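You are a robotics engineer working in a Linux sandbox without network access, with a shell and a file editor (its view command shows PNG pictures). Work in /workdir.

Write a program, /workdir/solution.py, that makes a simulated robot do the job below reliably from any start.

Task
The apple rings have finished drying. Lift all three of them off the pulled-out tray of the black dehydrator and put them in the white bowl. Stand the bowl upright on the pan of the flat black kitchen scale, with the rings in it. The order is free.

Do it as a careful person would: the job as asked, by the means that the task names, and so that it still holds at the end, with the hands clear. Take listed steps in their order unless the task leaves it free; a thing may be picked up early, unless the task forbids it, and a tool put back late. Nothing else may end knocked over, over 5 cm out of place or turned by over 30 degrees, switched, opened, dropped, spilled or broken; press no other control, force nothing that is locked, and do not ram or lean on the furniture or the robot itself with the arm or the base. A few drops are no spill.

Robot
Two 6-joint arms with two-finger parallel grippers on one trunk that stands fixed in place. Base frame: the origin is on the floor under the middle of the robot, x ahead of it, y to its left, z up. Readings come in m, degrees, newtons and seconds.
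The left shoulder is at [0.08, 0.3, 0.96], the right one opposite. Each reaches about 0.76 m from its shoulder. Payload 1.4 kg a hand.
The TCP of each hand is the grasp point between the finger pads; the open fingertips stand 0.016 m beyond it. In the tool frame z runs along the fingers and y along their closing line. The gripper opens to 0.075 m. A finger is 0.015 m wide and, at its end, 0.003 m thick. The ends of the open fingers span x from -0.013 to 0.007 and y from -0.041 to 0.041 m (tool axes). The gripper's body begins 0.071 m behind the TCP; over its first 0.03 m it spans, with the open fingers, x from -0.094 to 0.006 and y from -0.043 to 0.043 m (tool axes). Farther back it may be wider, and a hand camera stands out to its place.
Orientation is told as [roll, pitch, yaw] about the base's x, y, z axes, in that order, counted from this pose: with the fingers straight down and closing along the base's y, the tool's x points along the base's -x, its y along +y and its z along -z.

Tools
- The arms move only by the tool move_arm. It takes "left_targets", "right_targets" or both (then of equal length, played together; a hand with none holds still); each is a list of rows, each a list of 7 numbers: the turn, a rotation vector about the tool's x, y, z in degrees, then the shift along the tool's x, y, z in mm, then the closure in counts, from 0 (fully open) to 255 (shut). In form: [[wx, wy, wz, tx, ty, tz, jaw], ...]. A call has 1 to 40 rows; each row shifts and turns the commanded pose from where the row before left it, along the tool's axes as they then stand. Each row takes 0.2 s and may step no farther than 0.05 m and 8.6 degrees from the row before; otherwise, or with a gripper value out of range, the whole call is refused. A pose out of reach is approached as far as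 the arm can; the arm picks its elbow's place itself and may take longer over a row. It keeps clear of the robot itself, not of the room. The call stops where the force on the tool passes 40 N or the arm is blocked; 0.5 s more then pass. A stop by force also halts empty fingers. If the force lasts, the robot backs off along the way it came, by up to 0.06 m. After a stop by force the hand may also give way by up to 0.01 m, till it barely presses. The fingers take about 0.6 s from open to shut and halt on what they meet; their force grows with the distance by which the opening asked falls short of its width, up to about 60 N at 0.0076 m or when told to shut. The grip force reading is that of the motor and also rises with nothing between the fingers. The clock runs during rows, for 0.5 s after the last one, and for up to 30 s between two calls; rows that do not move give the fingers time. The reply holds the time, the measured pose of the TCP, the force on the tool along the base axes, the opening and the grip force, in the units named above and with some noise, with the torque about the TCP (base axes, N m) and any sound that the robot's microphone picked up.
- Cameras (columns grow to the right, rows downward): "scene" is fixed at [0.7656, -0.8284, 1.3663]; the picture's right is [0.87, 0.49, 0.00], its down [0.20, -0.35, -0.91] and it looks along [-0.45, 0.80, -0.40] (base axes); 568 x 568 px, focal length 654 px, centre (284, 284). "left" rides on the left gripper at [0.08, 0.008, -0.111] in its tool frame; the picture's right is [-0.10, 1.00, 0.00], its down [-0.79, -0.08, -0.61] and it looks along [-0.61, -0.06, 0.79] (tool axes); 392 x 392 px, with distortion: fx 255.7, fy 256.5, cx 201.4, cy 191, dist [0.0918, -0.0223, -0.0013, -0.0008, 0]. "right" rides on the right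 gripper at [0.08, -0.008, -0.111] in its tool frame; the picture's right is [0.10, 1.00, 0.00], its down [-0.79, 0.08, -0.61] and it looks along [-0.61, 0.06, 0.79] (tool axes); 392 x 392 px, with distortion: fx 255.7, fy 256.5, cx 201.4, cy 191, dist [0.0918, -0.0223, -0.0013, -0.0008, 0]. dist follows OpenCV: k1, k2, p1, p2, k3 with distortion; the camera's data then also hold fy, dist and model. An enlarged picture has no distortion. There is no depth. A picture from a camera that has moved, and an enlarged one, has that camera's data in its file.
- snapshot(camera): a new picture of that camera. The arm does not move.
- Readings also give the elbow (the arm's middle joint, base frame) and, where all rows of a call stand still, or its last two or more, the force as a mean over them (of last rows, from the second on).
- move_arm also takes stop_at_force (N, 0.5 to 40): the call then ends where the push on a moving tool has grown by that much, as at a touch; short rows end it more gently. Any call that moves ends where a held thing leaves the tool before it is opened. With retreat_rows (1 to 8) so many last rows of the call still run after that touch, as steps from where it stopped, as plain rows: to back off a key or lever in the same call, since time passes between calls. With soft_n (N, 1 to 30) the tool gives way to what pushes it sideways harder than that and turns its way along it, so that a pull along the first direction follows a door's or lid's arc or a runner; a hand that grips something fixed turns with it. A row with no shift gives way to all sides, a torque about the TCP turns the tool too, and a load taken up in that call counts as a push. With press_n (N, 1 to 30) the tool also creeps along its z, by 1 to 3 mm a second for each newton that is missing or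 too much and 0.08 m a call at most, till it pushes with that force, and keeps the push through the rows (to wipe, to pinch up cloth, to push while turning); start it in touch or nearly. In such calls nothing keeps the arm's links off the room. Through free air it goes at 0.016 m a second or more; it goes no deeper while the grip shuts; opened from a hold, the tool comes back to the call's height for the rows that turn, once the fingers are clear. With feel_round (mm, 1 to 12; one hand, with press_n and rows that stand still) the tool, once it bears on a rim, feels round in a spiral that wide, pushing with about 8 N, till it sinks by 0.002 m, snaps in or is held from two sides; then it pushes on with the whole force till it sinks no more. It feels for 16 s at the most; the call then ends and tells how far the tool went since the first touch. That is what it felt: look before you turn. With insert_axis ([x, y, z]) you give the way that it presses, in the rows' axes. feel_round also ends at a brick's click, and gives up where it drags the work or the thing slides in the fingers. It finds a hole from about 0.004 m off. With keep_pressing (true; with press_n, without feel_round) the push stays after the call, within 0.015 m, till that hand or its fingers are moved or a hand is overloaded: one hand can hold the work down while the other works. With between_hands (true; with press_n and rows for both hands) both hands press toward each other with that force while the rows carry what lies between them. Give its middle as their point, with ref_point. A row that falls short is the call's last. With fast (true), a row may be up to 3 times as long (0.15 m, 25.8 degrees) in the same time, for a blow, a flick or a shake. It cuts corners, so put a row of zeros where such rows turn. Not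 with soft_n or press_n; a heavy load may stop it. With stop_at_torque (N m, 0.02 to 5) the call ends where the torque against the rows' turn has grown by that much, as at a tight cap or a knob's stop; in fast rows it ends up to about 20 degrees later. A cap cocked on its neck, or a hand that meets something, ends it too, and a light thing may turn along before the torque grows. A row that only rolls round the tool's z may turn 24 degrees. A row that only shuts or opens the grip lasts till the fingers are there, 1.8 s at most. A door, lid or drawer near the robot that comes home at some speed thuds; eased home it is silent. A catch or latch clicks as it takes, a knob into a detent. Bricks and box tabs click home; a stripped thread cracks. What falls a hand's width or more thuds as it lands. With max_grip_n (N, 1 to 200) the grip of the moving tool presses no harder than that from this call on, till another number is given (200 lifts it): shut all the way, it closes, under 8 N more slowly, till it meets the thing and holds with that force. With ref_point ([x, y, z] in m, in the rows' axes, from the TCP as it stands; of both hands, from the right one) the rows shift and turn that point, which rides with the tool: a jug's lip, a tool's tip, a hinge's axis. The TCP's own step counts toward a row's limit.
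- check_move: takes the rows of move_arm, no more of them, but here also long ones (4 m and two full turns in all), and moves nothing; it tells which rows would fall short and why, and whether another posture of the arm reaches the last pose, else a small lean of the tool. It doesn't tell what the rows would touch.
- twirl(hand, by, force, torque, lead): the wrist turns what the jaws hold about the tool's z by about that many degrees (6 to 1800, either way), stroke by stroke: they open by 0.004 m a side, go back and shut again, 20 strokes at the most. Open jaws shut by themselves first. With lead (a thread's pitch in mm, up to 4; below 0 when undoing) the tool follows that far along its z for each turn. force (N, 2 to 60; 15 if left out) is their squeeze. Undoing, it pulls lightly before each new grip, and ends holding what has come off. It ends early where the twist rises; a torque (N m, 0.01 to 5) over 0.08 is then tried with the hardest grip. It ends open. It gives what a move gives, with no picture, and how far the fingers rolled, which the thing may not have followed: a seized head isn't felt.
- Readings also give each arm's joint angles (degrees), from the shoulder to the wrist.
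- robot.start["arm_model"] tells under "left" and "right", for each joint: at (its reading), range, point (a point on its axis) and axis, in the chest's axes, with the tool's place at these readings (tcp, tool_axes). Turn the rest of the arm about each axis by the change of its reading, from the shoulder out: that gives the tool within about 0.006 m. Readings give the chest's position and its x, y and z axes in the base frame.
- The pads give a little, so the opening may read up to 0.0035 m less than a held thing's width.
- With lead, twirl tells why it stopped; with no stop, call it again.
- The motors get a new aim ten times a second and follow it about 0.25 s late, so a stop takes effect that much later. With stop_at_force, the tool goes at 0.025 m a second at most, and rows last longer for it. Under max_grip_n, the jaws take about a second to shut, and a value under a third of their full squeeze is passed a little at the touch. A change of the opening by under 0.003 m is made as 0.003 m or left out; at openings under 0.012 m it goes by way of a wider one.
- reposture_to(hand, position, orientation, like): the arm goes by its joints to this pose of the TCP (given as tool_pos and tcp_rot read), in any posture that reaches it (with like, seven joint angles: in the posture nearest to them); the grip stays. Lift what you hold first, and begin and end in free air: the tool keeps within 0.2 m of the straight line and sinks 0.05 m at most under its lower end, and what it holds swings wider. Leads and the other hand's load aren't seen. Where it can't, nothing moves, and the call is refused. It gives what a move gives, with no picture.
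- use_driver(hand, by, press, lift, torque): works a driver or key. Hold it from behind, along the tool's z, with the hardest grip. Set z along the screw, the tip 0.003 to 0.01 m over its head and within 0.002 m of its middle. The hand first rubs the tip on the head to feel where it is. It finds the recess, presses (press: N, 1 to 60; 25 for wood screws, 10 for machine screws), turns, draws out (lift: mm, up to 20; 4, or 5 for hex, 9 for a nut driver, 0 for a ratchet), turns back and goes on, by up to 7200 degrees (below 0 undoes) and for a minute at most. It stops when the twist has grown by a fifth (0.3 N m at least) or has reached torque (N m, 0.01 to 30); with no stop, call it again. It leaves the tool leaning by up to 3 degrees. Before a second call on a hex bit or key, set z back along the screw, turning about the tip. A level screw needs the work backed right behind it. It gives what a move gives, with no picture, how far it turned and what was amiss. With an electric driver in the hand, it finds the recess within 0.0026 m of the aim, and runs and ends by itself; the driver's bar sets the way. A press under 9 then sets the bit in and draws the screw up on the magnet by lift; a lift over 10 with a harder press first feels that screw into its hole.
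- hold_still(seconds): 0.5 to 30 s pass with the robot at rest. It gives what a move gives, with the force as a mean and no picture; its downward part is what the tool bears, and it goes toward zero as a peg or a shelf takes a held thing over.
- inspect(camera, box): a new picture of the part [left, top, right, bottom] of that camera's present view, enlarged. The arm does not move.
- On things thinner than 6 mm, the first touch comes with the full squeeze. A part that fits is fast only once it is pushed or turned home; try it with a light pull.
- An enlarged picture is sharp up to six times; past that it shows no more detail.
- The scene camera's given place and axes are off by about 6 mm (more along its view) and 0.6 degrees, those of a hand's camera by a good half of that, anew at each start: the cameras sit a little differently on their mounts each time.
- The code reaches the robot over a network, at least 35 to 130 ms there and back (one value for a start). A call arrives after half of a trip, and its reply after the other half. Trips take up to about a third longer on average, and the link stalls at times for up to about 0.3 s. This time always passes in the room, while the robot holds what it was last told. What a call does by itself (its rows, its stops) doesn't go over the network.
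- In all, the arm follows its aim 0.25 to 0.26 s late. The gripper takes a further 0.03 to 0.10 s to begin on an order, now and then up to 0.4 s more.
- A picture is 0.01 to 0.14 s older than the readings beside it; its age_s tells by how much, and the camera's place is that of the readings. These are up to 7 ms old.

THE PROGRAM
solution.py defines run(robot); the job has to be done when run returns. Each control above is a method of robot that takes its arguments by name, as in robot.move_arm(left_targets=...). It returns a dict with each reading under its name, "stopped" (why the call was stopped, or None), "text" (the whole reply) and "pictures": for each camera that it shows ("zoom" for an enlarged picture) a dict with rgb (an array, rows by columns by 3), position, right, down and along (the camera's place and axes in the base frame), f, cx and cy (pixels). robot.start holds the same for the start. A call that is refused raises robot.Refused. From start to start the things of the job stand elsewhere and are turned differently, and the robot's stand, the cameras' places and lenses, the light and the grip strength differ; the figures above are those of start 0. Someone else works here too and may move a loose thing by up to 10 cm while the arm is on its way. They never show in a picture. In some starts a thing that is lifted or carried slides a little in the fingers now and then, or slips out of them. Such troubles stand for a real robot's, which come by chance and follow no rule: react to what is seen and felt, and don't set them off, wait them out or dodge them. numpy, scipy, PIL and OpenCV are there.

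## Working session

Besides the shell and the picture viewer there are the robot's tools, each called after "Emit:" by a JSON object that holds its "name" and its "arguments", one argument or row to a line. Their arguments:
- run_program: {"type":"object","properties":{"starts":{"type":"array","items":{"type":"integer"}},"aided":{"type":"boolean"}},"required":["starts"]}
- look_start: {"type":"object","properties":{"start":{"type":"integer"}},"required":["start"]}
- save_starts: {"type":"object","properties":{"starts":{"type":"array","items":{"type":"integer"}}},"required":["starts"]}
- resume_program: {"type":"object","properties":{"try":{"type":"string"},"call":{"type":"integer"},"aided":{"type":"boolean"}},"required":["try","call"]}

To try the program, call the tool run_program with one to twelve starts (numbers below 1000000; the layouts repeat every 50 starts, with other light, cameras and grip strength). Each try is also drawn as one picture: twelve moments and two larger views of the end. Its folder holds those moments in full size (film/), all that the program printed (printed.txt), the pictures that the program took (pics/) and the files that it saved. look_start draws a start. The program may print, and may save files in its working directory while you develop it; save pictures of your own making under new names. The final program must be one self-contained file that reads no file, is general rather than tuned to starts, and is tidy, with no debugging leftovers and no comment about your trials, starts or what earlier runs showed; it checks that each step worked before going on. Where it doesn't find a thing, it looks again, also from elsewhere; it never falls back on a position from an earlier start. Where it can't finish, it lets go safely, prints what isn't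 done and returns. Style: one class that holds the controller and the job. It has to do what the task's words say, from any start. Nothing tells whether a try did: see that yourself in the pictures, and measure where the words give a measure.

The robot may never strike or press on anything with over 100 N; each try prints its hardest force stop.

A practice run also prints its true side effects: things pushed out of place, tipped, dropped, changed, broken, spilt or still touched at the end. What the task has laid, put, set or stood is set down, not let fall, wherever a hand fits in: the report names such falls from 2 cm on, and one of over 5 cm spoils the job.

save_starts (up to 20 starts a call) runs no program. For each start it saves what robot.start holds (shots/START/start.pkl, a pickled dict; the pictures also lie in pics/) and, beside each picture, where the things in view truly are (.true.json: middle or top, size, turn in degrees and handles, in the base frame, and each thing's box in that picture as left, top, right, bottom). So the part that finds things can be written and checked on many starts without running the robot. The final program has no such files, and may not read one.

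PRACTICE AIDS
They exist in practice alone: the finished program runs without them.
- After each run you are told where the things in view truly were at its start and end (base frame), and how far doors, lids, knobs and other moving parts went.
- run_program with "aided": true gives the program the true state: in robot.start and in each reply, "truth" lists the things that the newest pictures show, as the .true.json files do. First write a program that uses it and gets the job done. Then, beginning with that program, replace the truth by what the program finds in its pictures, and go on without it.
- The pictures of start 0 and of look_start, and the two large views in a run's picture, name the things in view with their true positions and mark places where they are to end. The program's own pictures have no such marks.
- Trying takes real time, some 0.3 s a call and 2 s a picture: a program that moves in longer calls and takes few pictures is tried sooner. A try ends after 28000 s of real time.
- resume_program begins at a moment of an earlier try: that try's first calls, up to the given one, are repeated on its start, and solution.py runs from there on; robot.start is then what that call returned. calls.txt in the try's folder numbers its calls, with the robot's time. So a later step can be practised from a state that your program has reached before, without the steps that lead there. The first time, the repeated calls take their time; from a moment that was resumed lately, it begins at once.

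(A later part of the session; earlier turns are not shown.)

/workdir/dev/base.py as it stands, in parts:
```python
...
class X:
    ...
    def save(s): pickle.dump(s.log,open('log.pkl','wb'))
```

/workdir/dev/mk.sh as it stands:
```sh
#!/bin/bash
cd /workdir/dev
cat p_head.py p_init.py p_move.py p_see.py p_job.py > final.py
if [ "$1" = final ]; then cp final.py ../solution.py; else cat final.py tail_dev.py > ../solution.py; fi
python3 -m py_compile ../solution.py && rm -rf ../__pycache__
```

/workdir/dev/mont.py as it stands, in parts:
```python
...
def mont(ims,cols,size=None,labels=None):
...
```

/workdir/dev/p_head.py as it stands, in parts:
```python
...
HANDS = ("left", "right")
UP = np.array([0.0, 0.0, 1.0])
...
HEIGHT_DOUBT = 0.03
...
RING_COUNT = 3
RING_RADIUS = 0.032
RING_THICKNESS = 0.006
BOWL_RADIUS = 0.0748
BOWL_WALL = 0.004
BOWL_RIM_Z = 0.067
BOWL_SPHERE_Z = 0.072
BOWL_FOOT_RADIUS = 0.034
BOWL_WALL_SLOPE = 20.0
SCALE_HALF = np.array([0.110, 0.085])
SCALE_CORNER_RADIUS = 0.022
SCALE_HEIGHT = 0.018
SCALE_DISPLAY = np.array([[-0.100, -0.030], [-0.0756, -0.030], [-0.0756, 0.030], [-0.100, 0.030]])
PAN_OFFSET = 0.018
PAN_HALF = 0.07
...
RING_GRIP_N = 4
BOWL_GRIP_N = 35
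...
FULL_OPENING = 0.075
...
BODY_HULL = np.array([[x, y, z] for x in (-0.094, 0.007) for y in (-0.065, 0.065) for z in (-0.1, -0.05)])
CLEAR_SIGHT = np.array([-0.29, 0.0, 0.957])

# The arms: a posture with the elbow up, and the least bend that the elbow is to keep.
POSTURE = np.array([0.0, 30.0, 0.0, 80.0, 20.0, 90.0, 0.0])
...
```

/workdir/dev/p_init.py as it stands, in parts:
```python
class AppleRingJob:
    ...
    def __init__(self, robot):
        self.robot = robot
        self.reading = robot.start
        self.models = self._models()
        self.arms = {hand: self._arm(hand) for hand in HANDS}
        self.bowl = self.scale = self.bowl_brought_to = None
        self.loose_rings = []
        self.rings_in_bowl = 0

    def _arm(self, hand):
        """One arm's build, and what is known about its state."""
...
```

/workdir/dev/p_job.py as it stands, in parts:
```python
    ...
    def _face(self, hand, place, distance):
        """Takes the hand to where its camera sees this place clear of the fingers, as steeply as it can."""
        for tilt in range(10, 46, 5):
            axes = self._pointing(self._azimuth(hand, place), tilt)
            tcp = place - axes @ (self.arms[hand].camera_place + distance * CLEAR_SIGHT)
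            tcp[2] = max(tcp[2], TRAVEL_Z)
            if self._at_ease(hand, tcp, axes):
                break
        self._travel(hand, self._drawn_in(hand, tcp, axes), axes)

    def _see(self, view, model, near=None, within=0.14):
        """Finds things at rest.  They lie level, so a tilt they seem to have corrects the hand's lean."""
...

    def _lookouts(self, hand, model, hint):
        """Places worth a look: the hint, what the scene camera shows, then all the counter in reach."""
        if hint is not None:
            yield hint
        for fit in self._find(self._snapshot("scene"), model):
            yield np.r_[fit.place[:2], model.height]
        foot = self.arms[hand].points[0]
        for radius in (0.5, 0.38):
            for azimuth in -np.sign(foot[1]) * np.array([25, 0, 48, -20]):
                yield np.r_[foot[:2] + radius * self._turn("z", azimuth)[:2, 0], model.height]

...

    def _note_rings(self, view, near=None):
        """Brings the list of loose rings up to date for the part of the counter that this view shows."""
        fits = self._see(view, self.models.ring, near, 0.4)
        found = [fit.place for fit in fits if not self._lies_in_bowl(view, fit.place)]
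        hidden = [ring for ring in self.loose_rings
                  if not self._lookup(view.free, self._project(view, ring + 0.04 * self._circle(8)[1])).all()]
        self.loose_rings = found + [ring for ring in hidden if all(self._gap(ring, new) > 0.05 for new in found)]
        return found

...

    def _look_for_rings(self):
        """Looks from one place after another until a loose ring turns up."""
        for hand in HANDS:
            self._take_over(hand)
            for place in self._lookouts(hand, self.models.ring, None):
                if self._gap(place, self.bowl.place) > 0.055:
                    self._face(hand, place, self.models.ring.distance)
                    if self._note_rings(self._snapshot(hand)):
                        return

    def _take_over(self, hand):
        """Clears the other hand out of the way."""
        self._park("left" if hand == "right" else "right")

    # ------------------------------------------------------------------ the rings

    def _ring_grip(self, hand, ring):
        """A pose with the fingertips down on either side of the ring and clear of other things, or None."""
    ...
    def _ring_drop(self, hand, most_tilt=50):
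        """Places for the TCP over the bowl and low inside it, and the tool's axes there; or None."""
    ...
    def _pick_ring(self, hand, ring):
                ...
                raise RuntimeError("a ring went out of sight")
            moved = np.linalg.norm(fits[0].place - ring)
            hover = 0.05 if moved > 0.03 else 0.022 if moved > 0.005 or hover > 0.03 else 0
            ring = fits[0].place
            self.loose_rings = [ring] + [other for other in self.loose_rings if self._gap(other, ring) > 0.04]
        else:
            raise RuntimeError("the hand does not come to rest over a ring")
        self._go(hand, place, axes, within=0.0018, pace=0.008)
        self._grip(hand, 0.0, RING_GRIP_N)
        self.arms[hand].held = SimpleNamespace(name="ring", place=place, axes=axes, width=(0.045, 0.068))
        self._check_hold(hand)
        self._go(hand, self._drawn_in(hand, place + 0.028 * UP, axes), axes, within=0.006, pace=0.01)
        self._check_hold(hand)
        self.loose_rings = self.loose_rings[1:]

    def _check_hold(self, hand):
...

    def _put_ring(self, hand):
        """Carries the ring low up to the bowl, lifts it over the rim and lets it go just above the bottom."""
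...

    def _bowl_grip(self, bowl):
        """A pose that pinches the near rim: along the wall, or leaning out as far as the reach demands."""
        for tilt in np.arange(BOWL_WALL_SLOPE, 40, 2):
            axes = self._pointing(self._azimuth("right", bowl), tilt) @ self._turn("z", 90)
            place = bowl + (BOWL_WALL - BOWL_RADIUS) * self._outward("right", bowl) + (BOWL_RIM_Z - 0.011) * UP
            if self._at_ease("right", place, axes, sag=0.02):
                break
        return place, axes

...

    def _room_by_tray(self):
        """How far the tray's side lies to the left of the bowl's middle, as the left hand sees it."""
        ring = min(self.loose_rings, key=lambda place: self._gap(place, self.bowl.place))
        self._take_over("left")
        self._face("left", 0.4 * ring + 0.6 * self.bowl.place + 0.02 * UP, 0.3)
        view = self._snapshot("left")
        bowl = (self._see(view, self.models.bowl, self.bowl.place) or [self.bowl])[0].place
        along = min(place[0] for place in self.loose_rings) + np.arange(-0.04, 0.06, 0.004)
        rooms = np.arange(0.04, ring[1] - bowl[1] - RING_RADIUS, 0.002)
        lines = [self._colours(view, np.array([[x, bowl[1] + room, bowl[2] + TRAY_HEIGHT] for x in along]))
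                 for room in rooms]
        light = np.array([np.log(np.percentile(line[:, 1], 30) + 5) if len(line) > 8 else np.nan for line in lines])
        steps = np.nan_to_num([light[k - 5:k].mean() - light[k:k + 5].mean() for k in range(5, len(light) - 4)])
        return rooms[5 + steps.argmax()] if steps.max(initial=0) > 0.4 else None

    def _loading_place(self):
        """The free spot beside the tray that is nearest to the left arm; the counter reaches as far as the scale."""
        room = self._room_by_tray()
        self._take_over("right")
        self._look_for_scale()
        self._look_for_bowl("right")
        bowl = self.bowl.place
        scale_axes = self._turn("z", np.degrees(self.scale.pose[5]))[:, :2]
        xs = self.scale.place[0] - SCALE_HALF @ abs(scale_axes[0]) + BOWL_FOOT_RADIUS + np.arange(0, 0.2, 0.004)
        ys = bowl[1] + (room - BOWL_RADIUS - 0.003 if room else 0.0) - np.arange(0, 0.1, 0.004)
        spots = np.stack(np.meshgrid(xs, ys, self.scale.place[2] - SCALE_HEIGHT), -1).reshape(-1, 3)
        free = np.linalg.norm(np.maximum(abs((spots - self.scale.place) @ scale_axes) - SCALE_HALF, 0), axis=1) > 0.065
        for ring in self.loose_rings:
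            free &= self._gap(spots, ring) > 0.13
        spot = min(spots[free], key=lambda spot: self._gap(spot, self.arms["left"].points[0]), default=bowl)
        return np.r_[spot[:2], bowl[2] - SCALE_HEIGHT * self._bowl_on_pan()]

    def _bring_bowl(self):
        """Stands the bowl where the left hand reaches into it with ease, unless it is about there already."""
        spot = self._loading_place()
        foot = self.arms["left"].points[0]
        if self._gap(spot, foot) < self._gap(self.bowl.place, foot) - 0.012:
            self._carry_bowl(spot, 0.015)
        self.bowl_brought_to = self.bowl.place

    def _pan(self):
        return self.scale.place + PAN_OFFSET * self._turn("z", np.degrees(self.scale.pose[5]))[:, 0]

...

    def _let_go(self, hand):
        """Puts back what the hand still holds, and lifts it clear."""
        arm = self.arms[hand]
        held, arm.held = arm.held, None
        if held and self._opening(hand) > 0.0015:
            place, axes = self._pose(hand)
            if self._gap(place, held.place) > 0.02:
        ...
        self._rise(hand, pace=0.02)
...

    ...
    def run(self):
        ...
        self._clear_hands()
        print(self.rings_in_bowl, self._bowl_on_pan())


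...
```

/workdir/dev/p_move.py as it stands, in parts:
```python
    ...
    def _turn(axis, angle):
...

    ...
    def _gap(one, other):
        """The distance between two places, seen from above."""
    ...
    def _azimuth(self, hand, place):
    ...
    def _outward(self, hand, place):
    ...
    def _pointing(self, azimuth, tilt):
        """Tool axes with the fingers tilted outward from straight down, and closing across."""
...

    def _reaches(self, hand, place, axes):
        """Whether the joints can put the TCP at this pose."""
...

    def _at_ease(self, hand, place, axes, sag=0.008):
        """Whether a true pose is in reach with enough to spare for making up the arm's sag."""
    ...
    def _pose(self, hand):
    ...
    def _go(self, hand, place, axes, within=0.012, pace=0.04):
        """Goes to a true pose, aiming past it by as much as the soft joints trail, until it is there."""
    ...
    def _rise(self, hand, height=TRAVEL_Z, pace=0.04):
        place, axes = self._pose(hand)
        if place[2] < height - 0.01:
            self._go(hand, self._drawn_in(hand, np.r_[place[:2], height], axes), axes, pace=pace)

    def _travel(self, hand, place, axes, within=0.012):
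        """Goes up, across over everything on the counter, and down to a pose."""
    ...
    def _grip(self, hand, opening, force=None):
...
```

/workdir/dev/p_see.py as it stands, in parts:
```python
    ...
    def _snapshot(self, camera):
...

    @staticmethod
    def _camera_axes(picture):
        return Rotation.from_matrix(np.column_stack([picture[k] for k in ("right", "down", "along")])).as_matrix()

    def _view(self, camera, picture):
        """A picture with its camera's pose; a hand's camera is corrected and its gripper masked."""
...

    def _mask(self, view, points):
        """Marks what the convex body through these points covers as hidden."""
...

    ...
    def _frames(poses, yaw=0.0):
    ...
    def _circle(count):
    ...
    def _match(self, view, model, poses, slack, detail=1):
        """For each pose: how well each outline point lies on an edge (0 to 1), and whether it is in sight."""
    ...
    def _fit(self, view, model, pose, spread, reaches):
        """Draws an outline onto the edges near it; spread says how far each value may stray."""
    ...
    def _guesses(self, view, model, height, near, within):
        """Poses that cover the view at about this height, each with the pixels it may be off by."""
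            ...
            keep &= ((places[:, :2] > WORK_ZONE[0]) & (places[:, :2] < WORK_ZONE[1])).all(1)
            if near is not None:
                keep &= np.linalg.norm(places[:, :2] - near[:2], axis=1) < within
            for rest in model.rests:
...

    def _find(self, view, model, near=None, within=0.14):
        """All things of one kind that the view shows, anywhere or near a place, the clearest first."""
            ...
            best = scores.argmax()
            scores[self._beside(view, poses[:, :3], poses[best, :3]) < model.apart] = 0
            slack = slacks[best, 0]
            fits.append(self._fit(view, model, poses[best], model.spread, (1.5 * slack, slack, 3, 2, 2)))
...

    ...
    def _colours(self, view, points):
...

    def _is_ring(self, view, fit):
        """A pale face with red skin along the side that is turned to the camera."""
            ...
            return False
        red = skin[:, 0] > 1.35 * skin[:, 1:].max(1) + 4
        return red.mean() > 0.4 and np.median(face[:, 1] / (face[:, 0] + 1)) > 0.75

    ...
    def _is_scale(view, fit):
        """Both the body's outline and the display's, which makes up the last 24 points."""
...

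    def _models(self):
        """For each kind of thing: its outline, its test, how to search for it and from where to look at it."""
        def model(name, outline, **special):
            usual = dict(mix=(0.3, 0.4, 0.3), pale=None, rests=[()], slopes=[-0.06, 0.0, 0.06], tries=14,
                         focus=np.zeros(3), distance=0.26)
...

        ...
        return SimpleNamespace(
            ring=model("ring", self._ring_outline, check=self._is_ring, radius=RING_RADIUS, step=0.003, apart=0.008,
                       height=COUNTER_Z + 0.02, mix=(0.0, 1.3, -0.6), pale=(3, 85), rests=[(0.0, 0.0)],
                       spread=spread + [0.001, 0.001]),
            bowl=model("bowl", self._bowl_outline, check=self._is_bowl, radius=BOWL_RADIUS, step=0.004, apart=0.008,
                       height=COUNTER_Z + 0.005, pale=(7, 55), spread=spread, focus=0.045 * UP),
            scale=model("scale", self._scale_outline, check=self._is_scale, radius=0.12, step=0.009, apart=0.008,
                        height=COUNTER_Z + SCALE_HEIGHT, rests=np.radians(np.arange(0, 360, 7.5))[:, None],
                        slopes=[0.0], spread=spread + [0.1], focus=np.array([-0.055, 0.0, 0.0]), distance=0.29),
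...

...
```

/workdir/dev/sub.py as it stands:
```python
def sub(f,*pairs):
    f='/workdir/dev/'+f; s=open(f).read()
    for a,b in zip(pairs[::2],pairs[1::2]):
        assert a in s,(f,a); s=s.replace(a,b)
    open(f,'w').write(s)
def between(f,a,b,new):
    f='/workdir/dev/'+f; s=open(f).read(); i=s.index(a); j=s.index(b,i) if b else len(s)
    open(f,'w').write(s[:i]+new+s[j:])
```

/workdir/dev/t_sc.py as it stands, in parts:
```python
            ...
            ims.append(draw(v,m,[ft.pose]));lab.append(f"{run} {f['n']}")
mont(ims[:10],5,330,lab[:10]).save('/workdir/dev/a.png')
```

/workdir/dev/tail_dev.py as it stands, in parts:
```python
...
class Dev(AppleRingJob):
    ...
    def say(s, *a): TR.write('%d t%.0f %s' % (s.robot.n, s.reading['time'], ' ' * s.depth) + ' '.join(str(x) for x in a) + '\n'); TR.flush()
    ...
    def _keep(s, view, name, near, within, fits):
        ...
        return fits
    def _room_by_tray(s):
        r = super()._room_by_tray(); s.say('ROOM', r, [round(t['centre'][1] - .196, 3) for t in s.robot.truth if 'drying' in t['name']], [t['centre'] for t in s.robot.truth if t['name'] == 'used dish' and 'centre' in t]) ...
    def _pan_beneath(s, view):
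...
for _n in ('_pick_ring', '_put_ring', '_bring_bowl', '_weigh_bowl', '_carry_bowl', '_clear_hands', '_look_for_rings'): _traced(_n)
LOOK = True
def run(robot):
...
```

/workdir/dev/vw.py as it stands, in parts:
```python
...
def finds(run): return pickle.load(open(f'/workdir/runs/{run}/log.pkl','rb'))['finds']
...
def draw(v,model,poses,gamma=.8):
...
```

```bash
cd /workdir/dev; cat > /tmp/e.py <<'E'
import sys; sys.path.insert(0,'/workdir/dev')
from sub import *
sub('p_head.py','RING_THICKNESS = 0.006\n','',
 'CLEAR_SIGHT = np.array([-0.29, 0.0, 0.957])\n','CLEAR_SIGHT = np.array([-0.29, 0.0, 0.957])\nHELD_BOWL_SPHERE = np.array([-0.006, 0.073, 0.005])\n')
sub('p_init.py','self.bowl = self.scale = self.bowl_brought_to = None','self.bowl = self.scale = self.bowl_brought_to = self.scale_missed_at = None',
 '        self.rings_in_bowl = 0\n','        self.rings_in_bowl = 0\n        self.counter_searched = False\n')
sub('p_move.py','''        if place[2] < height - 0.01:
''','''        if place[2] < height - 0.01:
            if axes[2, 2] < -np.cos(np.radians(12)):
                axes = self._pointing(self._azimuth(hand, place), 12) @ self._pointing(self._azimuth(hand, place), 0).T @ axes
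''')
sub('p_move.py','''                axes = self._pointing(self._azimuth(hand, place), 12) @ self._pointing(self._azimuth(hand, place), 0).T @ axes
''','''                axes = self._tilted_out(hand, place, axes, 12)
''','''    def _reaches(self''','''    def _tilted_out(self, hand, place, axes, tilt):
        azimuth = self._azimuth(hand, place)
        return self._pointing(azimuth, tilt) @ self._pointing(azimuth, 0).T @ axes

    def _reaches(self''')
sub('p_see.py','''            scores[self._beside(view, poses[:, :3], poses[best, :3]) < model.apart] = 0
''','''            alike = abs(poses[:, 5:] - poses[best, 5:]).sum(1) < 0.5
            scores[alike & (self._beside(view, poses[:, :3], poses[best, :3]) < 0.008)] = 0
''',' step=0.003, apart=0.008,',' step=0.003,',' step=0.004, apart=0.008,',' step=0.004,',' step=0.009, apart=0.008,',' step=0.009, tries=24,')
between('p_see.py','    @staticmethod\n    def _is_scale','    def _models','''    def _is_scale(self, view, fit):
        """The body's outline, and a light display inside the one that the last 24 points make up."""
        frame = self._frames(fit.pose[None], fit.pose[5])[0]
        display = self._colours(view, fit.place + (SCALE_DISPLAY.mean(0) @ frame[:2]) + 0.009 * self._circle(16)[1])
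        if fit.support < 0.55 or fit.shown.mean() < 0.4 or len(display) < 6:
            return False
        return fit.hits[-24:].sum() > 0.6 * max(fit.shown[-24:].sum(), 12) and np.percentile(display[:, 1], 70) > 75

''')
sub('p_see.py','''        red = skin[:, 0] > 1.35 * skin[:, 1:].max(1) + 4
        return red.mean() > 0.4 and''','''        return self._red(skin).mean() > 0.4 and''',
'''    def _is_ring(self''','''    @staticmethod
    def _red(colours):
        return colours[:, 0] > 1.35 * colours[:, 1:].max(1) + 4

    def _is_ring(self''',
'''    def _mask(self, view, points):''','''    def _mask_bowl(self, view, bowl):
        walls = [radius * self._circle(24)[1] + z * UP for radius, z in BOWL_PROFILE]
        self._mask(view, bowl.place + np.vstack(walls) @ self._frames(bowl.pose[None])[0])

    def _mask(self, view, points):''',
'''    @staticmethod
    def _beside(''','''    def _find_held_bowl(self, view):
        """The bowl's wall is part of a sphere, so between the fingers it can turn but hardly shift."""
        model = self.models.bowl
        shifts, slopes = np.arange(-0.012, 0.013, 0.003), np.arange(-0.33, 0.34, 0.03)
        poses = np.stack(np.meshgrid(shifts, 0.0, shifts, slopes, slopes), -1).reshape(-1, 5)
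        spheres = view.tcp + (HELD_BOWL_SPHERE + poses[:, :3]) @ view.tool.T
        poses[:, :3] = spheres - BOWL_SPHERE_Z * self._frames(poses)[:, 2]
        scores = self._match(view, model, poses, 8.0)[0].sum(1)
        fits = [self._fit(view, model, pose, model.spread, (6, 3, 2, 2)) for pose in poses[scores.argsort()[-12:]]]
        return max(fits, key=lambda fit: fit.support)

    @staticmethod
    def _beside(''')
sub('p_head.py','BOWL_WALL_SLOPE = 20.0\n','BOWL_WALL_SLOPE = 20.0\nBOWL_PROFILE = ((0.036, 0.0), (0.058, 0.024), (0.071, 0.046), (0.077, 0.070))\n')
sub('p_job.py','for tilt in range(10, 46, 5):','for tilt in range(15, 46, 5):')
between('p_job.py','    def _lookouts','    def _note_rings','''    def _lookouts(self, hand, model, known=None, everywhere=True):
        """Places worth a look: the last known one, what the scene camera shows, then all the counter in reach."""
        if known:
            yield known.place
        for fit in self._find(self._snapshot("scene"), model):
            yield np.r_[fit.place[:2], model.height]
        foot = self.arms[hand].points[0]
        for radius in (0.5, 0.38) if everywhere else ():
            for azimuth in -np.sign(foot[1]) * np.array([25, 0, 48, -20]):
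                yield np.r_[foot[:2] + radius * self._turn("z", azimuth)[:2, 0], model.height]

    def _look_for(self, hand, model, known):
        for place in self._lookouts(hand, model, known):
            self._face(hand, place + self._turn("z", self._azimuth(hand, place)) @ model.focus, model.distance)
            view = self._snapshot(hand)
            if model is self.models.scale and self._bowl_on_pan():
                self._mask_bowl(view, self.bowl)
            fits = self._see(view, model, place, 0.25)
            if fits:
                return fits[0]
        raise RuntimeError(f"the {model.name} is not to be seen")

    def _look_for_bowl(self, hand):
        self.bowl = self._look_for(hand, self.models.bowl, self.bowl)

    def _look_for_scale(self):
        self.scale = self._look_for("right", self.models.scale, self.scale)

''')
between('p_job.py','    def _look_for_rings','    def _take_over','''    def _look_for_rings(self):
        """Looks from one place after another until a loose ring turns up; in earnest while some are missing."""
        for hand in HANDS:
            self._take_over(hand)
            for place in self._lookouts(hand, self.models.ring, everywhere=self.rings_in_bowl < RING_COUNT):
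                if self._gap(place, self.bowl.place) > 0.055:
                    self._face(hand, place, self.models.ring.distance)
                    if self._note_rings(self._snapshot(hand)):
                        return
        self.counter_searched = True

    def _bowl_shows_rings(self):
        """Whether the last view of the bowl has red skin in it."""
        pile = [RING_RADIUS * self._circle(36)[1] + height * UP for height in np.arange(0.004, 0.034, 0.002)]
        return self._red(self._colours(self.bowl.view, self.bowl.place + np.vstack(pile))).sum() > 3

''')
sub('p_job.py','''        self._grip(hand, 0.0, RING_GRIP_N)
''','''        face = self._colours(self._snapshot(hand), ring + 0.02 * self._circle(24)[1])
        if np.sum(face[:, 1] > 70) < 0.6 * len(face):
            raise RuntimeError("a ring has gone from between the fingers")
        self.counter_searched = False
        self._grip(hand, 0.0, RING_GRIP_N)
''')
between('p_job.py','    def _bowl_grip','    def _room_by_tray','''    def _bowl_grip(self):
        """A pose that pinches the near rim: along the wall, or leaning out as far as the reach demands."""
        bowl, stance = self.bowl.place, Rotation.from_rotvec(np.cross(UP, self.bowl.axis)).as_matrix()
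        place = bowl + stance @ ((BOWL_WALL - BOWL_RADIUS) * self._outward("right", bowl) + (BOWL_RIM_Z - 0.011) * UP)
        for tilt in np.arange(BOWL_WALL_SLOPE, 40, 2):
            axes = stance @ self._pointing(self._azimuth("right", bowl), tilt) @ self._turn("z", 90)
            if self._at_ease("right", place, axes, sag=0.02):
                break
        return place, axes

    def _pick_bowl(self):
        self._grip("right", 0.045)
        for _ in range(5):
            expected = self.bowl.place
            place, axes = self._bowl_grip()
            self._travel("right", place - 0.035 * axes[:, 2] + 0.02 * UP, axes, within=0.005)
            fits = self._see(self._snapshot("right"), self.models.bowl, expected)
            if not fits:
                raise RuntimeError("the bowl went out of sight")
            self.bowl = fits[0]
            if np.linalg.norm(self.bowl.place - expected) < 0.008:
                break
        else:
            raise RuntimeError("the hand does not come to rest over the bowl's rim")
        place, axes = self._bowl_grip()
        self._go("right", place, axes, within=0.003, pace=0.012)
        self.counter_searched = False
        self._grip("right", 0.0, BOWL_GRIP_N)
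        self.arms["right"].held = SimpleNamespace(name="bowl", place=place, axes=axes, width=(0.0015, 0.022))
        self._check_hold("right")
        self._watch_bowl()

    def _hold_bowl_at(self, foot, within, pace):
        """Moves the held bowl until its foot is at this place, as level as the reach allows."""
        held = self.arms["right"].held
        level = self._pointing(self._azimuth("right", foot), BOWL_WALL_SLOPE) @ self._turn("z", 90)
        level = Rotation.from_rotvec(np.cross(level @ held.axis, UP)).as_matrix() @ level
        for tilt in range(0, 20, 2):
            axes = self._tilted_out("right", foot, level, tilt)
            if self._at_ease("right", foot - axes @ held.foot, axes, sag=0.016):
                break
        dip = BOWL_FOOT_RADIUS * np.sin(np.radians(tilt))
        self._go("right", foot + dip * UP - axes @ held.foot, axes, within, pace)
        self._check_hold("right")

    def _watch_bowl(self):
        """Sees how the bowl now sits in the fingers; gives the view, with the bowl masked."""
        view, held = self._snapshot("right"), self.arms["right"].held
        bowl = self._find_held_bowl(view)
        if bowl.support < 0.42:
            raise RuntimeError("the bowl does not sit well in the fingers")
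        held.foot, held.axis = (bowl.place - view.tcp) @ view.tool, bowl.axis @ view.tool
        self._mask_bowl(view, bowl)
        return view

    def _carry_bowl(self, goal, recheck=None):
        """Takes the bowl just clear of the ground to the goal, which recheck may amend from a view on arrival."""
        self._pick_bowl()
        start = self.bowl.place
        height = max(start[2], goal[2]) + 0.016
        self._hold_bowl_at(np.r_[start[:2], height], 0.005, 0.008)
        self._watch_bowl()
        self._hold_bowl_at(np.r_[start[:2], height], 0.005, 0.008)
        self._hold_bowl_at(np.r_[goal[:2], height], 0.005, 0.015)
        view = self._watch_bowl()
        if recheck:
            goal = np.r_[recheck(view)[:2], goal[2]]
            self._hold_bowl_at(np.r_[goal[:2], height], 0.005, 0.015)
        self._hold_bowl_at(goal - 0.006 * UP, 0.002, 0.005)
        self._grip("right", 0.035)
        self.arms["right"].held = None
        place, axes = self._pose("right")
        self._go("right", place - 0.035 * axes[:, 2] + 0.025 * UP, axes, pace=0.012)
        self._grip("right", FULL_OPENING)
        self.bowl.pose[:3] = goal
        self._look_for_bowl("right")

''')
sub('p_job.py','''        spots = np.stack(np.meshgrid(xs, ys, self.scale.place[2] - SCALE_HEIGHT), -1).reshape(-1, 3)
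        free = np.linalg.norm(np.maximum(abs((spots - self.scale.place) @ scale_axes) - SCALE_HALF, 0), axis=1) > 0.065
''','''        spots = np.stack(np.meshgrid(xs, ys, self._counter_level()), -1).reshape(-1, 3)
        free = self._gap_to_scale(spots) > 0.065
''','''        spot = min(spots[free], key=lambda spot: self._gap(spot, self.arms["left"].points[0]), default=bowl)
        return np.r_[spot[:2], bowl[2] - SCALE_HEIGHT * self._bowl_on_pan()]
''','''        return min(spots[free], key=lambda spot: self._gap(spot, self.arms["left"].points[0]), default=bowl)
''','''        scale_axes = self._turn("z", np.degrees(self.scale.pose[5]))[:, :2]
        xs = self.scale.place[0] - SCALE_HALF @ abs(scale_axes[0]) + BOWL_FOOT_RADIUS + np.arange(0, 0.2, 0.004)
''','''        front = self.scale.place[0] - SCALE_HALF @ abs(self._scale_axes()[0])
        xs = front + BOWL_FOOT_RADIUS + np.arange(0, 0.2, 0.004)
''','self._carry_bowl(spot, 0.015)','self._carry_bowl(spot)')
between('p_job.py','    def _pan(self)','    def _let_go','''    # ------------------------------------------------------------------ the scale

    def _scale_axes(self):
        return self._turn("z", np.degrees(self.scale.pose[5]))[:, :2]

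    def _gap_to_scale(self, places):
        beyond = abs((places - self.scale.place) @ self._scale_axes()) - SCALE_HALF
        return np.linalg.norm(np.maximum(beyond, 0), axis=-1)

    def _counter_level(self):
        """The counter's height as the right arm reads it, taken from where it sees the bowl stand."""
        return self.bowl.place[2] - SCALE_HEIGHT * (self._gap_to_scale(self.bowl.place) == 0)

    def _pan(self):
        return self.scale.place + PAN_OFFSET * self._scale_axes()[:, 0]

    def _bowl_on_pan(self):
        return bool(self.bowl and self.scale and self.bowl.axis[2] > 0.99
                    and self._gap(self.bowl.place, self._pan()) < PAN_HALF - BOWL_FOOT_RADIUS - 0.011)

    def _pan_beneath(self, view):
        """The pan's middle as seen past the held bowl.  An unseen scale is trusted only if it proved to have stayed."""
        fits = self._see(view, self.models.scale, self.scale.place)
        if fits:
            self.scale = fits[0]
        elif self.scale_missed_at is None or self._gap(self.scale_missed_at, self.scale.place) > 0.015:
            self.scale_missed_at = self.scale.place
            raise RuntimeError("the scale is not to be seen beneath the bowl")
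        return self._pan()

    def _weigh_bowl(self):
        self._take_over("right")
        self._look_for_scale()
        self._look_for_bowl("right")
        if not self._bowl_on_pan():
            self._carry_bowl(np.r_[self._pan()[:2], self._counter_level() + SCALE_HEIGHT], self._pan_beneath)
            self._look_for_scale()
        if not self._bowl_shows_rings():
            self.rings_in_bowl = 0

    # ------------------------------------------------------------------ the job

    def _advance(self):
        """Does the next thing that is still to be done; tells whether there was one."""
        if self.bowl is None:
            self._take_over("right")
            self._look_for_bowl("right")
        if not self.loose_rings and not self.counter_searched:
            self._look_for_rings()
        for hand in HANDS[::-1] if self._bowl_on_pan() else HANDS:
            rings = [ring for ring in self.loose_rings if self._ring_grip(hand, ring)]
            brought = self.bowl_brought_to is not None and self._gap(self.bowl.place, self.bowl_brought_to) < 0.03
            if rings and hand == "left" and not brought and not self._ring_drop(hand, most_tilt=42):
                self._bring_bowl()
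                return True
            if rings and self._ring_drop(hand):
                self._take_over(hand)
                if self.bowl.view.camera != hand:
                    self._look_for_bowl(hand)
                    return True
                self._pick_ring(hand, min(rings, key=lambda ring: self._gap(ring, self.bowl.place)))
                self._put_ring(hand)
                return True
        if not self._bowl_on_pan():
            self._weigh_bowl()
            return True
        return False

''')
sub('p_job.py','''        print(self.rings_in_bowl, self._bowl_on_pan())
''','''        if self.loose_rings:
            print(f"Not done: {len(self.loose_rings)} of the rings could not be put in the bowl.")
        elif self.rings_in_bowl < RING_COUNT:
            print(f"Not sure: no ring lies about, but only {self.rings_in_bowl} were seen to go into the bowl.")
        if not self._bowl_on_pan():
            print("Not done: the bowl does not stand on the scale's pan.")
''')
sub('tail_dev.py','LOOK = True','LOOK = False',
"    def _room_by_tray(s):","""    def _find_held_bowl(s, view):
        f = super()._find_held_bowl(view); s._keep(view, 'bowl', f.place, 0.04, [f])
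        T = [t for t in s.robot.truth if t['name'] == 'used dish' and 'centre' in t]
        s.say('HELD s%.2f' % f.support, 'foot', (f.place - view.tcp) @ view.tool * 1000, 'tilt', np.degrees(f.axis[:2]), *[(t['centre'], t.get('tilt')) for t in T]); return f
    def _bowl_shows_rings(s):
        r = super()._bowl_shows_rings(); s.say('SHOWS', r); return r
    def _room_by_tray(s):""","t['centre'][1] - .196","t['centre'][1] - .185")
E
python3 /tmp/e.py && ./mk.sh && cat > t_held.py <<'E'
from vw import *
import time
for run in sys.argv[1:]:
    for f in finds(run):
        if f['model']=='bowl' and f['within']==0.04:
            v=view(f); t0=time.time(); fit=J._find_held_bowl(v)
            T=[t for t in f['truth'] if t['name']=='used dish' and 'centre' in t]
            e=(fit.place-(np.array(T[0]['centre'])-[0,0,.034]))*1000 if T else None
            print(run,f['n'],'s%.2f'%fit.support,np.degrees(fit.axis[:2]),'e',e,T[0].get('tilt') if T else None,'%.1fs'%(time.time()-t0))
E
python3 t_held.py 007_start1 008_start3 008_start10 008_start13 008_start19; python3 t_b.py scale scene | tail -12; python3 t_sc.py 008_start13 | awk 'NR%2==1'
```

```text
007_start1 156 s0.65 [-2.3 -0.9] e [4.  2.7 9.6] 2 0.5s
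007_start1 161 s0.67 [ 0.3 -0.8] e [ 2.2 -3.   7.5] 1 0.4s
008_start3 118 s0.72 [-2.3 -0.9] e [ 0.9  8.5 -1.7] 2 0.4s
008_start3 123 s0.66 [-0.5 -4. ] e [ 0.7 13.4 -1.9] 1 0.4s
008_start3 150 s0.73 [-0.9 -2.7] e [ 0.6  8.8 -1.7] 2 0.4s
008_start3 155 s0.64 [-0.4 -3.6] e [ 0.4 12.6 -0.7] 1 0.4s
008_start10 32 s0.73 [-5.5 -3.9] e [7.1 2.1 9. ] 6 0.5s
008_start10 36 s0.75 [0.3 0.3] e [3.5 2.1 6.3] 1 0.4s
008_start10 157 s0.70 [-4.6 -1.7] e [5.9 3.  8.1] 5 0.4s
008_start10 162 s0.68 [ 0.1 -1.2] e [ 4.5 -4.2  7.3] 2 0.4s
008_start13 33 s0.70 [-4. -5.] e [ 2.5  8.1 11.1] 6 0.4s
008_start13 37 s0.65 [-1.7 -0.6] e [-0.7 10.9  7.9] 2 0.4s
008_start13 145 s0.63 [-4.5 -7.3] e [ 1.5 12.4 10.8] 7 0.4s
008_start13 169 s0.68 [-1.6 -4.3] e [ 0.1 12.  10.3] 2 0.4s
008_start13 174 s0.45 [-11.4   2.8] e [ 24.1  -3.7 -10.3] 1 0.3s
008_start19 31 s0.72 [-4.5 -0.1] e [3.2 2.5 0.4] 4 0.3s
008_start19 36 s0.72 [0.1 0.2] e [0.3 1.5 0.5] 0 0.3s
008_start19 140 s0.78 [-1.3 -2.3] e [1.7 3.4 0.9] 3 0.4s
008_start19 145 s0.53 [-9.2  6.5] e [ 19.2 -14.1 -18.1] 2 0.4s
S3 exp 1 
S9 exp 1 
S11 exp 1 
S13 exp 1 363(0.56)
S31 exp 1 
S39 exp 1 
tp 34 [0.75 0.76 0.77 0.79 0.8  0.8  0.82 0.82 0.82 0.82 0.82 0.83 0.83 0.84
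 0.84] fp [0.56] t 2.551635003089905 3.1416404247283936
008_start13 152 [-8.1  6.4  1.2] [-2.5  0.8  1.3] s0.65 shown0.91 disp0.42
008_start13 189 [ 3.7  7.8 -0.6] [ 1.7 -0.8  2.1] s0.69 shown0.97 disp0.90
008_start13 192 [ 5.2 11.3  0.5] [0.2 0.4 1.7] s0.75 shown0.64 disp0.96
```

```bash
cd /workdir/dev; cat > /tmp/t.py <<'E'
import sys; sys.path.insert(0,'/workdir/dev')
from vw import *
f=[f for f in finds('008_start13') if f['n']==152][0]; v=view(f); m=J.models.scale
T=np.array([.58,-.23,.928])
poses,sl=J._guesses(v,m,f['near'][2],f['near'],f['within']); print(len(poses))
h,s=zip(*[J._match(v,m,poses[i:i+4000],sl[i:i+4000]) for i in range(0,len(poses),4000)]); h=np.vstack(h); s=np.vstack(s)
sc=h.sum(1)/np.maximum(s.sum(1),.7*s.shape[1])
ims=[]
for i in sc.argsort()[::-1][:14]:
    fit=J._fit(v,m,poses[i],m.spread,(1.5*sl[i,0],sl[i,0],3,2,2))
    print('%.2f'%sc[i],(poses[i,:3]-T)*1000,np.degrees(poses[i,5]).round(),'->',(fit.place-T)*1000,'%.2f'%fit.support)
    if len(ims)<2: ims.append(draw(v,m,[fit.pose]))
ft=J._fit(v,m,np.r_[T,0,0,0],m.spread,(20,12,6,3,2,2)); ims.append(draw(v,m,[ft.pose]))
mont(ims,3,450,['a','b','c']).save('/workdir/dev/a.png')
E
python3 /tmp/t.py
```

```text
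385632
0.86 [-10.6  -1.2  12.1] 180.0 -> [-8.   7.2  1.5] 0.61
0.85 [-12.4   7.3  11.6] 180.0 -> [-18.1  10.4  14. ] 0.52
0.85 [-12.4   7.3  11.6] 172.0 -> [-14.6   8.9  10.7] 0.46
0.84 [-33.    2.6  21.7] 172.0 -> [-18.7   7.7  13.5] 0.45
0.82 [ 9.2 10.8 -0.1] 180.0 -> [ 3.9  7.3 -0.3] 0.68
0.81 [-12.4   7.3  11.6] 0.0 -> [-17.   10.6  14.3] 0.57
0.80 [ 9.2 10.8 -0.1] 0.0 -> [ 4.7  7.1 -0.3] 0.88
0.80 [-10.6  -1.2  12.1] 0.0 -> [-5.8  6.9  1.1] 0.64
0.80 [-33.    2.6  21.7] 180.0 -> [-22.3   6.3  11.2] 0.39
0.78 [-34.9  11.   21.3] 180.0 -> [-23.1  10.2  15. ] 0.51
0.78 [-12.4   7.3  11.6] 352.0 -> [-14.    8.9   9.8] 0.40
0.78 [-14.3  15.8  11.2] 172.0 -> [-13.3  11.5   8.3] 0.42
0.78 [-17.9   5.9   5.5] 180.0 -> [-8.1  7.1  1.5] 0.60
0.77 [-34.9  11.   21.3] 172.0 -> [-18.4  10.6  14.5] 0.52
```

View /workdir/dev/a.png

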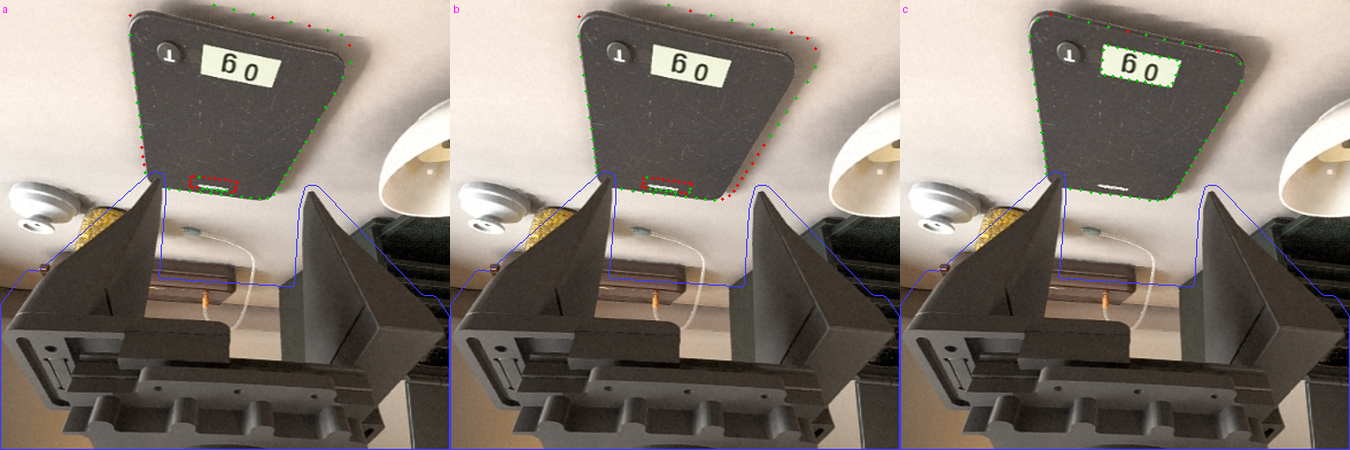

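```bash
cd /workdir/dev; cat > /tmp/e.py <<'E'
import sys; sys.path.insert(0,'/workdir/dev')
from sub import *
between('p_see.py','    def _find(self','    @staticmethod\n    def _beside(','''    def _best_fits(self, view, model, poses, slacks):
        """Fits the most promising of these guesses, no two alike; gives the fits, the clearest first."""
        scores = np.zeros(len(poses))
        for first in range(0, len(poses), 4000):
            part = slice(first, first + 4000)
            hits, shown = self._match(view, model, poses[part], slacks[part])
            scores[part] = hits.sum(1) / np.maximum(shown.sum(1), 0.7 * shown.shape[1])
        fits = []
        while len(fits) < 24 and scores.max(initial=0) > 0.3:
            best = scores.argmax()
            apart, slack = poses - poses[best], slacks[best, 0]
            scores[(np.linalg.norm(apart[:, :3], axis=1) < 0.008) & (abs(apart[:, 5:]).sum(1) < 0.5)] = 0
            fits.append(self._fit(view, model, poses[best], model.spread, (1.5 * slack, slack, 3, 2, 2)))
        return sorted(fits, key=lambda fit: -fit.support)

    def _find(self, view, model, near=None, within=0.14):
        """All things of one kind that the view shows, anywhere or near a place, the clearest first."""
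        height = model.height if near is None else near[2]
        found = []
        for fit in self._best_fits(view, model, *self._guesses(view, model, height, near, within)):
            fresh = all(self._beside(view, fit.place, other.place) > 0.5 * model.radius for other in found)
            if fresh and abs(fit.place[2] - height) < HEIGHT_DOUBT + 0.02 and model.check(view, fit):
                found.append(fit)
        return found

    def _find_held_bowl(self, view):
        """The bowl's wall is part of a sphere, so between the fingers it can turn but hardly shift."""
        shifts, slopes = np.arange(-0.012, 0.013, 0.003), np.arange(-0.33, 0.34, 0.03)
        poses = np.stack(np.meshgrid(shifts, 0.0, shifts, slopes, slopes), -1).reshape(-1, 5)
        spheres = view.tcp + (HELD_BOWL_SPHERE + poses[:, :3]) @ view.tool.T
        poses[:, :3] = spheres - BOWL_SPHERE_Z * self._frames(poses)[:, 2]
        fits = self._best_fits(view, self.models.bowl, poses, np.full((len(poses), 1), 6.0))
        return fits[0] if fits and fits[0].support > 0.45 else None

''')
sub('p_see.py',' step=0.009, tries=24,',' step=0.009,',' slopes=[-0.06, 0.0, 0.06], tries=14,',' slopes=[-0.06, 0.0, 0.06],','if fit.support < 0.55 or fit.shown.mean() < 0.4 or len(display)','if fit.support < 0.58 or fit.shown.mean() < 0.4 or len(display)')
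sub('p_job.py','        if bowl.support < 0.42:','        if bowl is None:')
sub('tail_dev.py',"f = super()._find_held_bowl(view); s._keep(view, 'bowl', f.place, 0.04, [f])","f = super()._find_held_bowl(view); s._keep(view, 'bowl', None, 0.04, [f] if f else [])\n        if not f: return f")
E
python3 /tmp/e.py && ./mk.sh; python3 t_held.py 007_start1 008_start3 008_start10 008_start13 008_start19 | awk '{print $3}' | tr '\n' ' '; (python3 t_b.py scale scene | tail -12 >/tmp/1.txt; python3 t_sc.py 008_start13 | awk 'NR%2==1' >>/tmp/1.txt ) & (python3 t_b.py ring scene,hand | tail -12 > /tmp/2.txt;  python3 t_b.py bowl scene,hand | tail -12 >> /tmp/2.txt); wait; cat /tmp/1.txt /tmp/2.txt
```

```text
s0.66 s0.66 s0.72 s0.65 s0.72 s0.65 s0.73 s0.75 s0.71 s0.68 s0.70 s0.67 s0.67 s0.67 s0.61 s0.74 s0.73 s0.77 s0.73 S3 exp 1 
S9 exp 1 
S11 exp 1 
S13 exp 1 
S31 exp 1 
S39 exp 1 
tp 34 [0.75 0.76 0.77 0.79 0.8  0.82 0.82 0.82 0.82 0.83 0.84 0.84 0.84 0.85
 0.85] fp [] t 2.442768728733063 3.190394639968872
008_start13 152 [ 4.8  7.  -0.4] [ 0.8 -0.1  2.4] s0.89 shown0.96 disp0.91
008_start13 189 [-9.9  7.6 -0.9] [ 0.  -0.6  2.3] s0.56 shown0.91 disp0.43
008_start13 192 [-0.9 28.8  3.4] [ 2.8 -3.2  4.6] s0.48 shown0.74 disp0.58
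4.10.16up exp 1 
4.10.23lookb exp 3 21(0.97) 20(0.95)
4.10.25lookb2 exp 2 20(0.95)
4.13.6look exp 3 17(0.97) 19(0.97)
4.13.10hover exp 2 9(0.98)
4.13.16up exp 1 
4.13.23lookb exp 2 20(0.94)
4.13.27corner exp 3 32(0.96) 37(0.95) 26(0.91)
4.19.16up exp 1 
4.12.16up exp 1 
tp 219 [0.66 0.67 0.78 0.81 0.87 0.88 0.88 0.89 0.89 0.91 0.91 0.91 0.91 0.91
 0.92] fp [0.95] t 0.513250328654008 0.7215449810028076
4.0.14up exp 1 
4.3.31corner exp 1 
4.13.12hi exp 1 
4.13.14hover exp 1 
4.13.18bowl1 exp 1 24(0.86) 56(0.58) 71(0.57)
4.13.20bowl2 exp 1 19(0.81) 71(0.65) 46(0.59)
4.19.12hi exp 1 
4.19.14hover exp 1 
4.19.20bowl2 exp 1 9(0.81) 56(0.59)
4.12.12hi exp 0 40(0.64)
tp 84 [0.55 0.58 0.63 0.63 0.64 0.65 0.67 0.67 0.68 0.69 0.69 0.69 0.7  0.71
 0.71] fp [0.57 0.57 0.58 0.59 0.59 0.64 0.65] t 1.096353721275604 1.6943814754486084
```

```bash
cd /workdir/dev; cat > /tmp/e.py <<'E'
import sys; sys.path.insert(0,'/workdir/dev')
from sub import *
sub('p_see.py',' step=0.009,',' step=0.007,','np.arange(0, 360, 7.5)','np.arange(-90, 91, 6)')
sub('p_job.py','''        if near is not None:
            fits.sort(''','''        if near is not None and model is self.models.ring:
            fits.sort(''')
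E
python3 /tmp/e.py && ./mk.sh; cat > t_sc2.py <<'E'
from vw import *
import time
m=J.models.scale
for run in sys.argv[1:]:
    for f in finds(run):
        if f['model']=='scale' and f['view']['camera']!='scene':
            v=view(f); T=[t for t in f['truth'] if t['name']=='kitchen scale' and 'centre' in t]
            t0=time.time(); fits=J._find(v,m,f['near'],f['within'])
            c=np.array(T[0]['centre'])+[0,0,.009] if T else np.zeros(3)
            print(run[4:],f['n'],[(np.round((x.place-c)*1000).astype(int).tolist(),round(float(x.support),2)) for x in fits],'was',len(f['fits']),'%.0fs'%(time.time()-t0),end=' | ')
    print()
E
python3 t_b.py scale scene | tail -12 >/tmp/1.txt & python3 t_sc2.py 008_start3 008_start10 008_start13 008_start19; wait; cat /tmp/1.txt
```

```text
start3 99 [] was 0 4s | start3 101 [] was 0 4s | start3 103 [([3, 5, -5], 0.74)] was 1 4s | start3 133 [([5, 7, -3], 0.79)] was 1 4s | start3 155 [([3, 7, -3], 0.74)] was 1 2s | start3 164 [([7, 5, -4], 0.66)] was 1 4s | 
start10 17 [([4, -7, 0], 0.82)] was 1 4s | start10 144 [([4, -8, 0], 0.84)] was 1 4s | start10 162 [([6, -5, 6], 0.79)] was 1 2s | start10 174 [([4, -5, 0], 0.61)] was 1 4s | 
start13 16 [([3, 11, 0], 0.86)] was 1 4s | start13 132 [([4, 4, -1], 0.87)] was 1 4s | start13 152 [([5, 7, 0], 0.9)] was 0 4s | start13 155 [([5, 12, 0], 0.89)] was 1 4s | start13 174 [([3, 5, 10], 0.75)] was 1 2s | start13 189 [([4, 9, 0], 0.68)] was 0 4s | start13 192 [([5, 11, 0], 0.75)] was 0 4s | start13 194 [([2, 7, -1], 0.74)] was 1 4s | 
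start19 16 [([5, -2, -4], 0.83)] was 1 4s | start19 126 [([3, -2, -4], 0.87)] was 1 4s | start19 145 [([1, 1, -1], 0.75)] was 1 2s | start19 159 [([4, 2, -3], 0.67)] was 1 4s | 
S3 exp 1 
S9 exp 1 
S11 exp 1 
S13 exp 1 
S31 exp 1 
S39 exp 1 
tp 34 [0.74 0.76 0.78 0.8  0.8  0.81 0.82 0.84 0.84 0.84 0.85 0.85 0.85 0.85
 0.86] fp [] t 3.429953807592392 4.08653712272644
```

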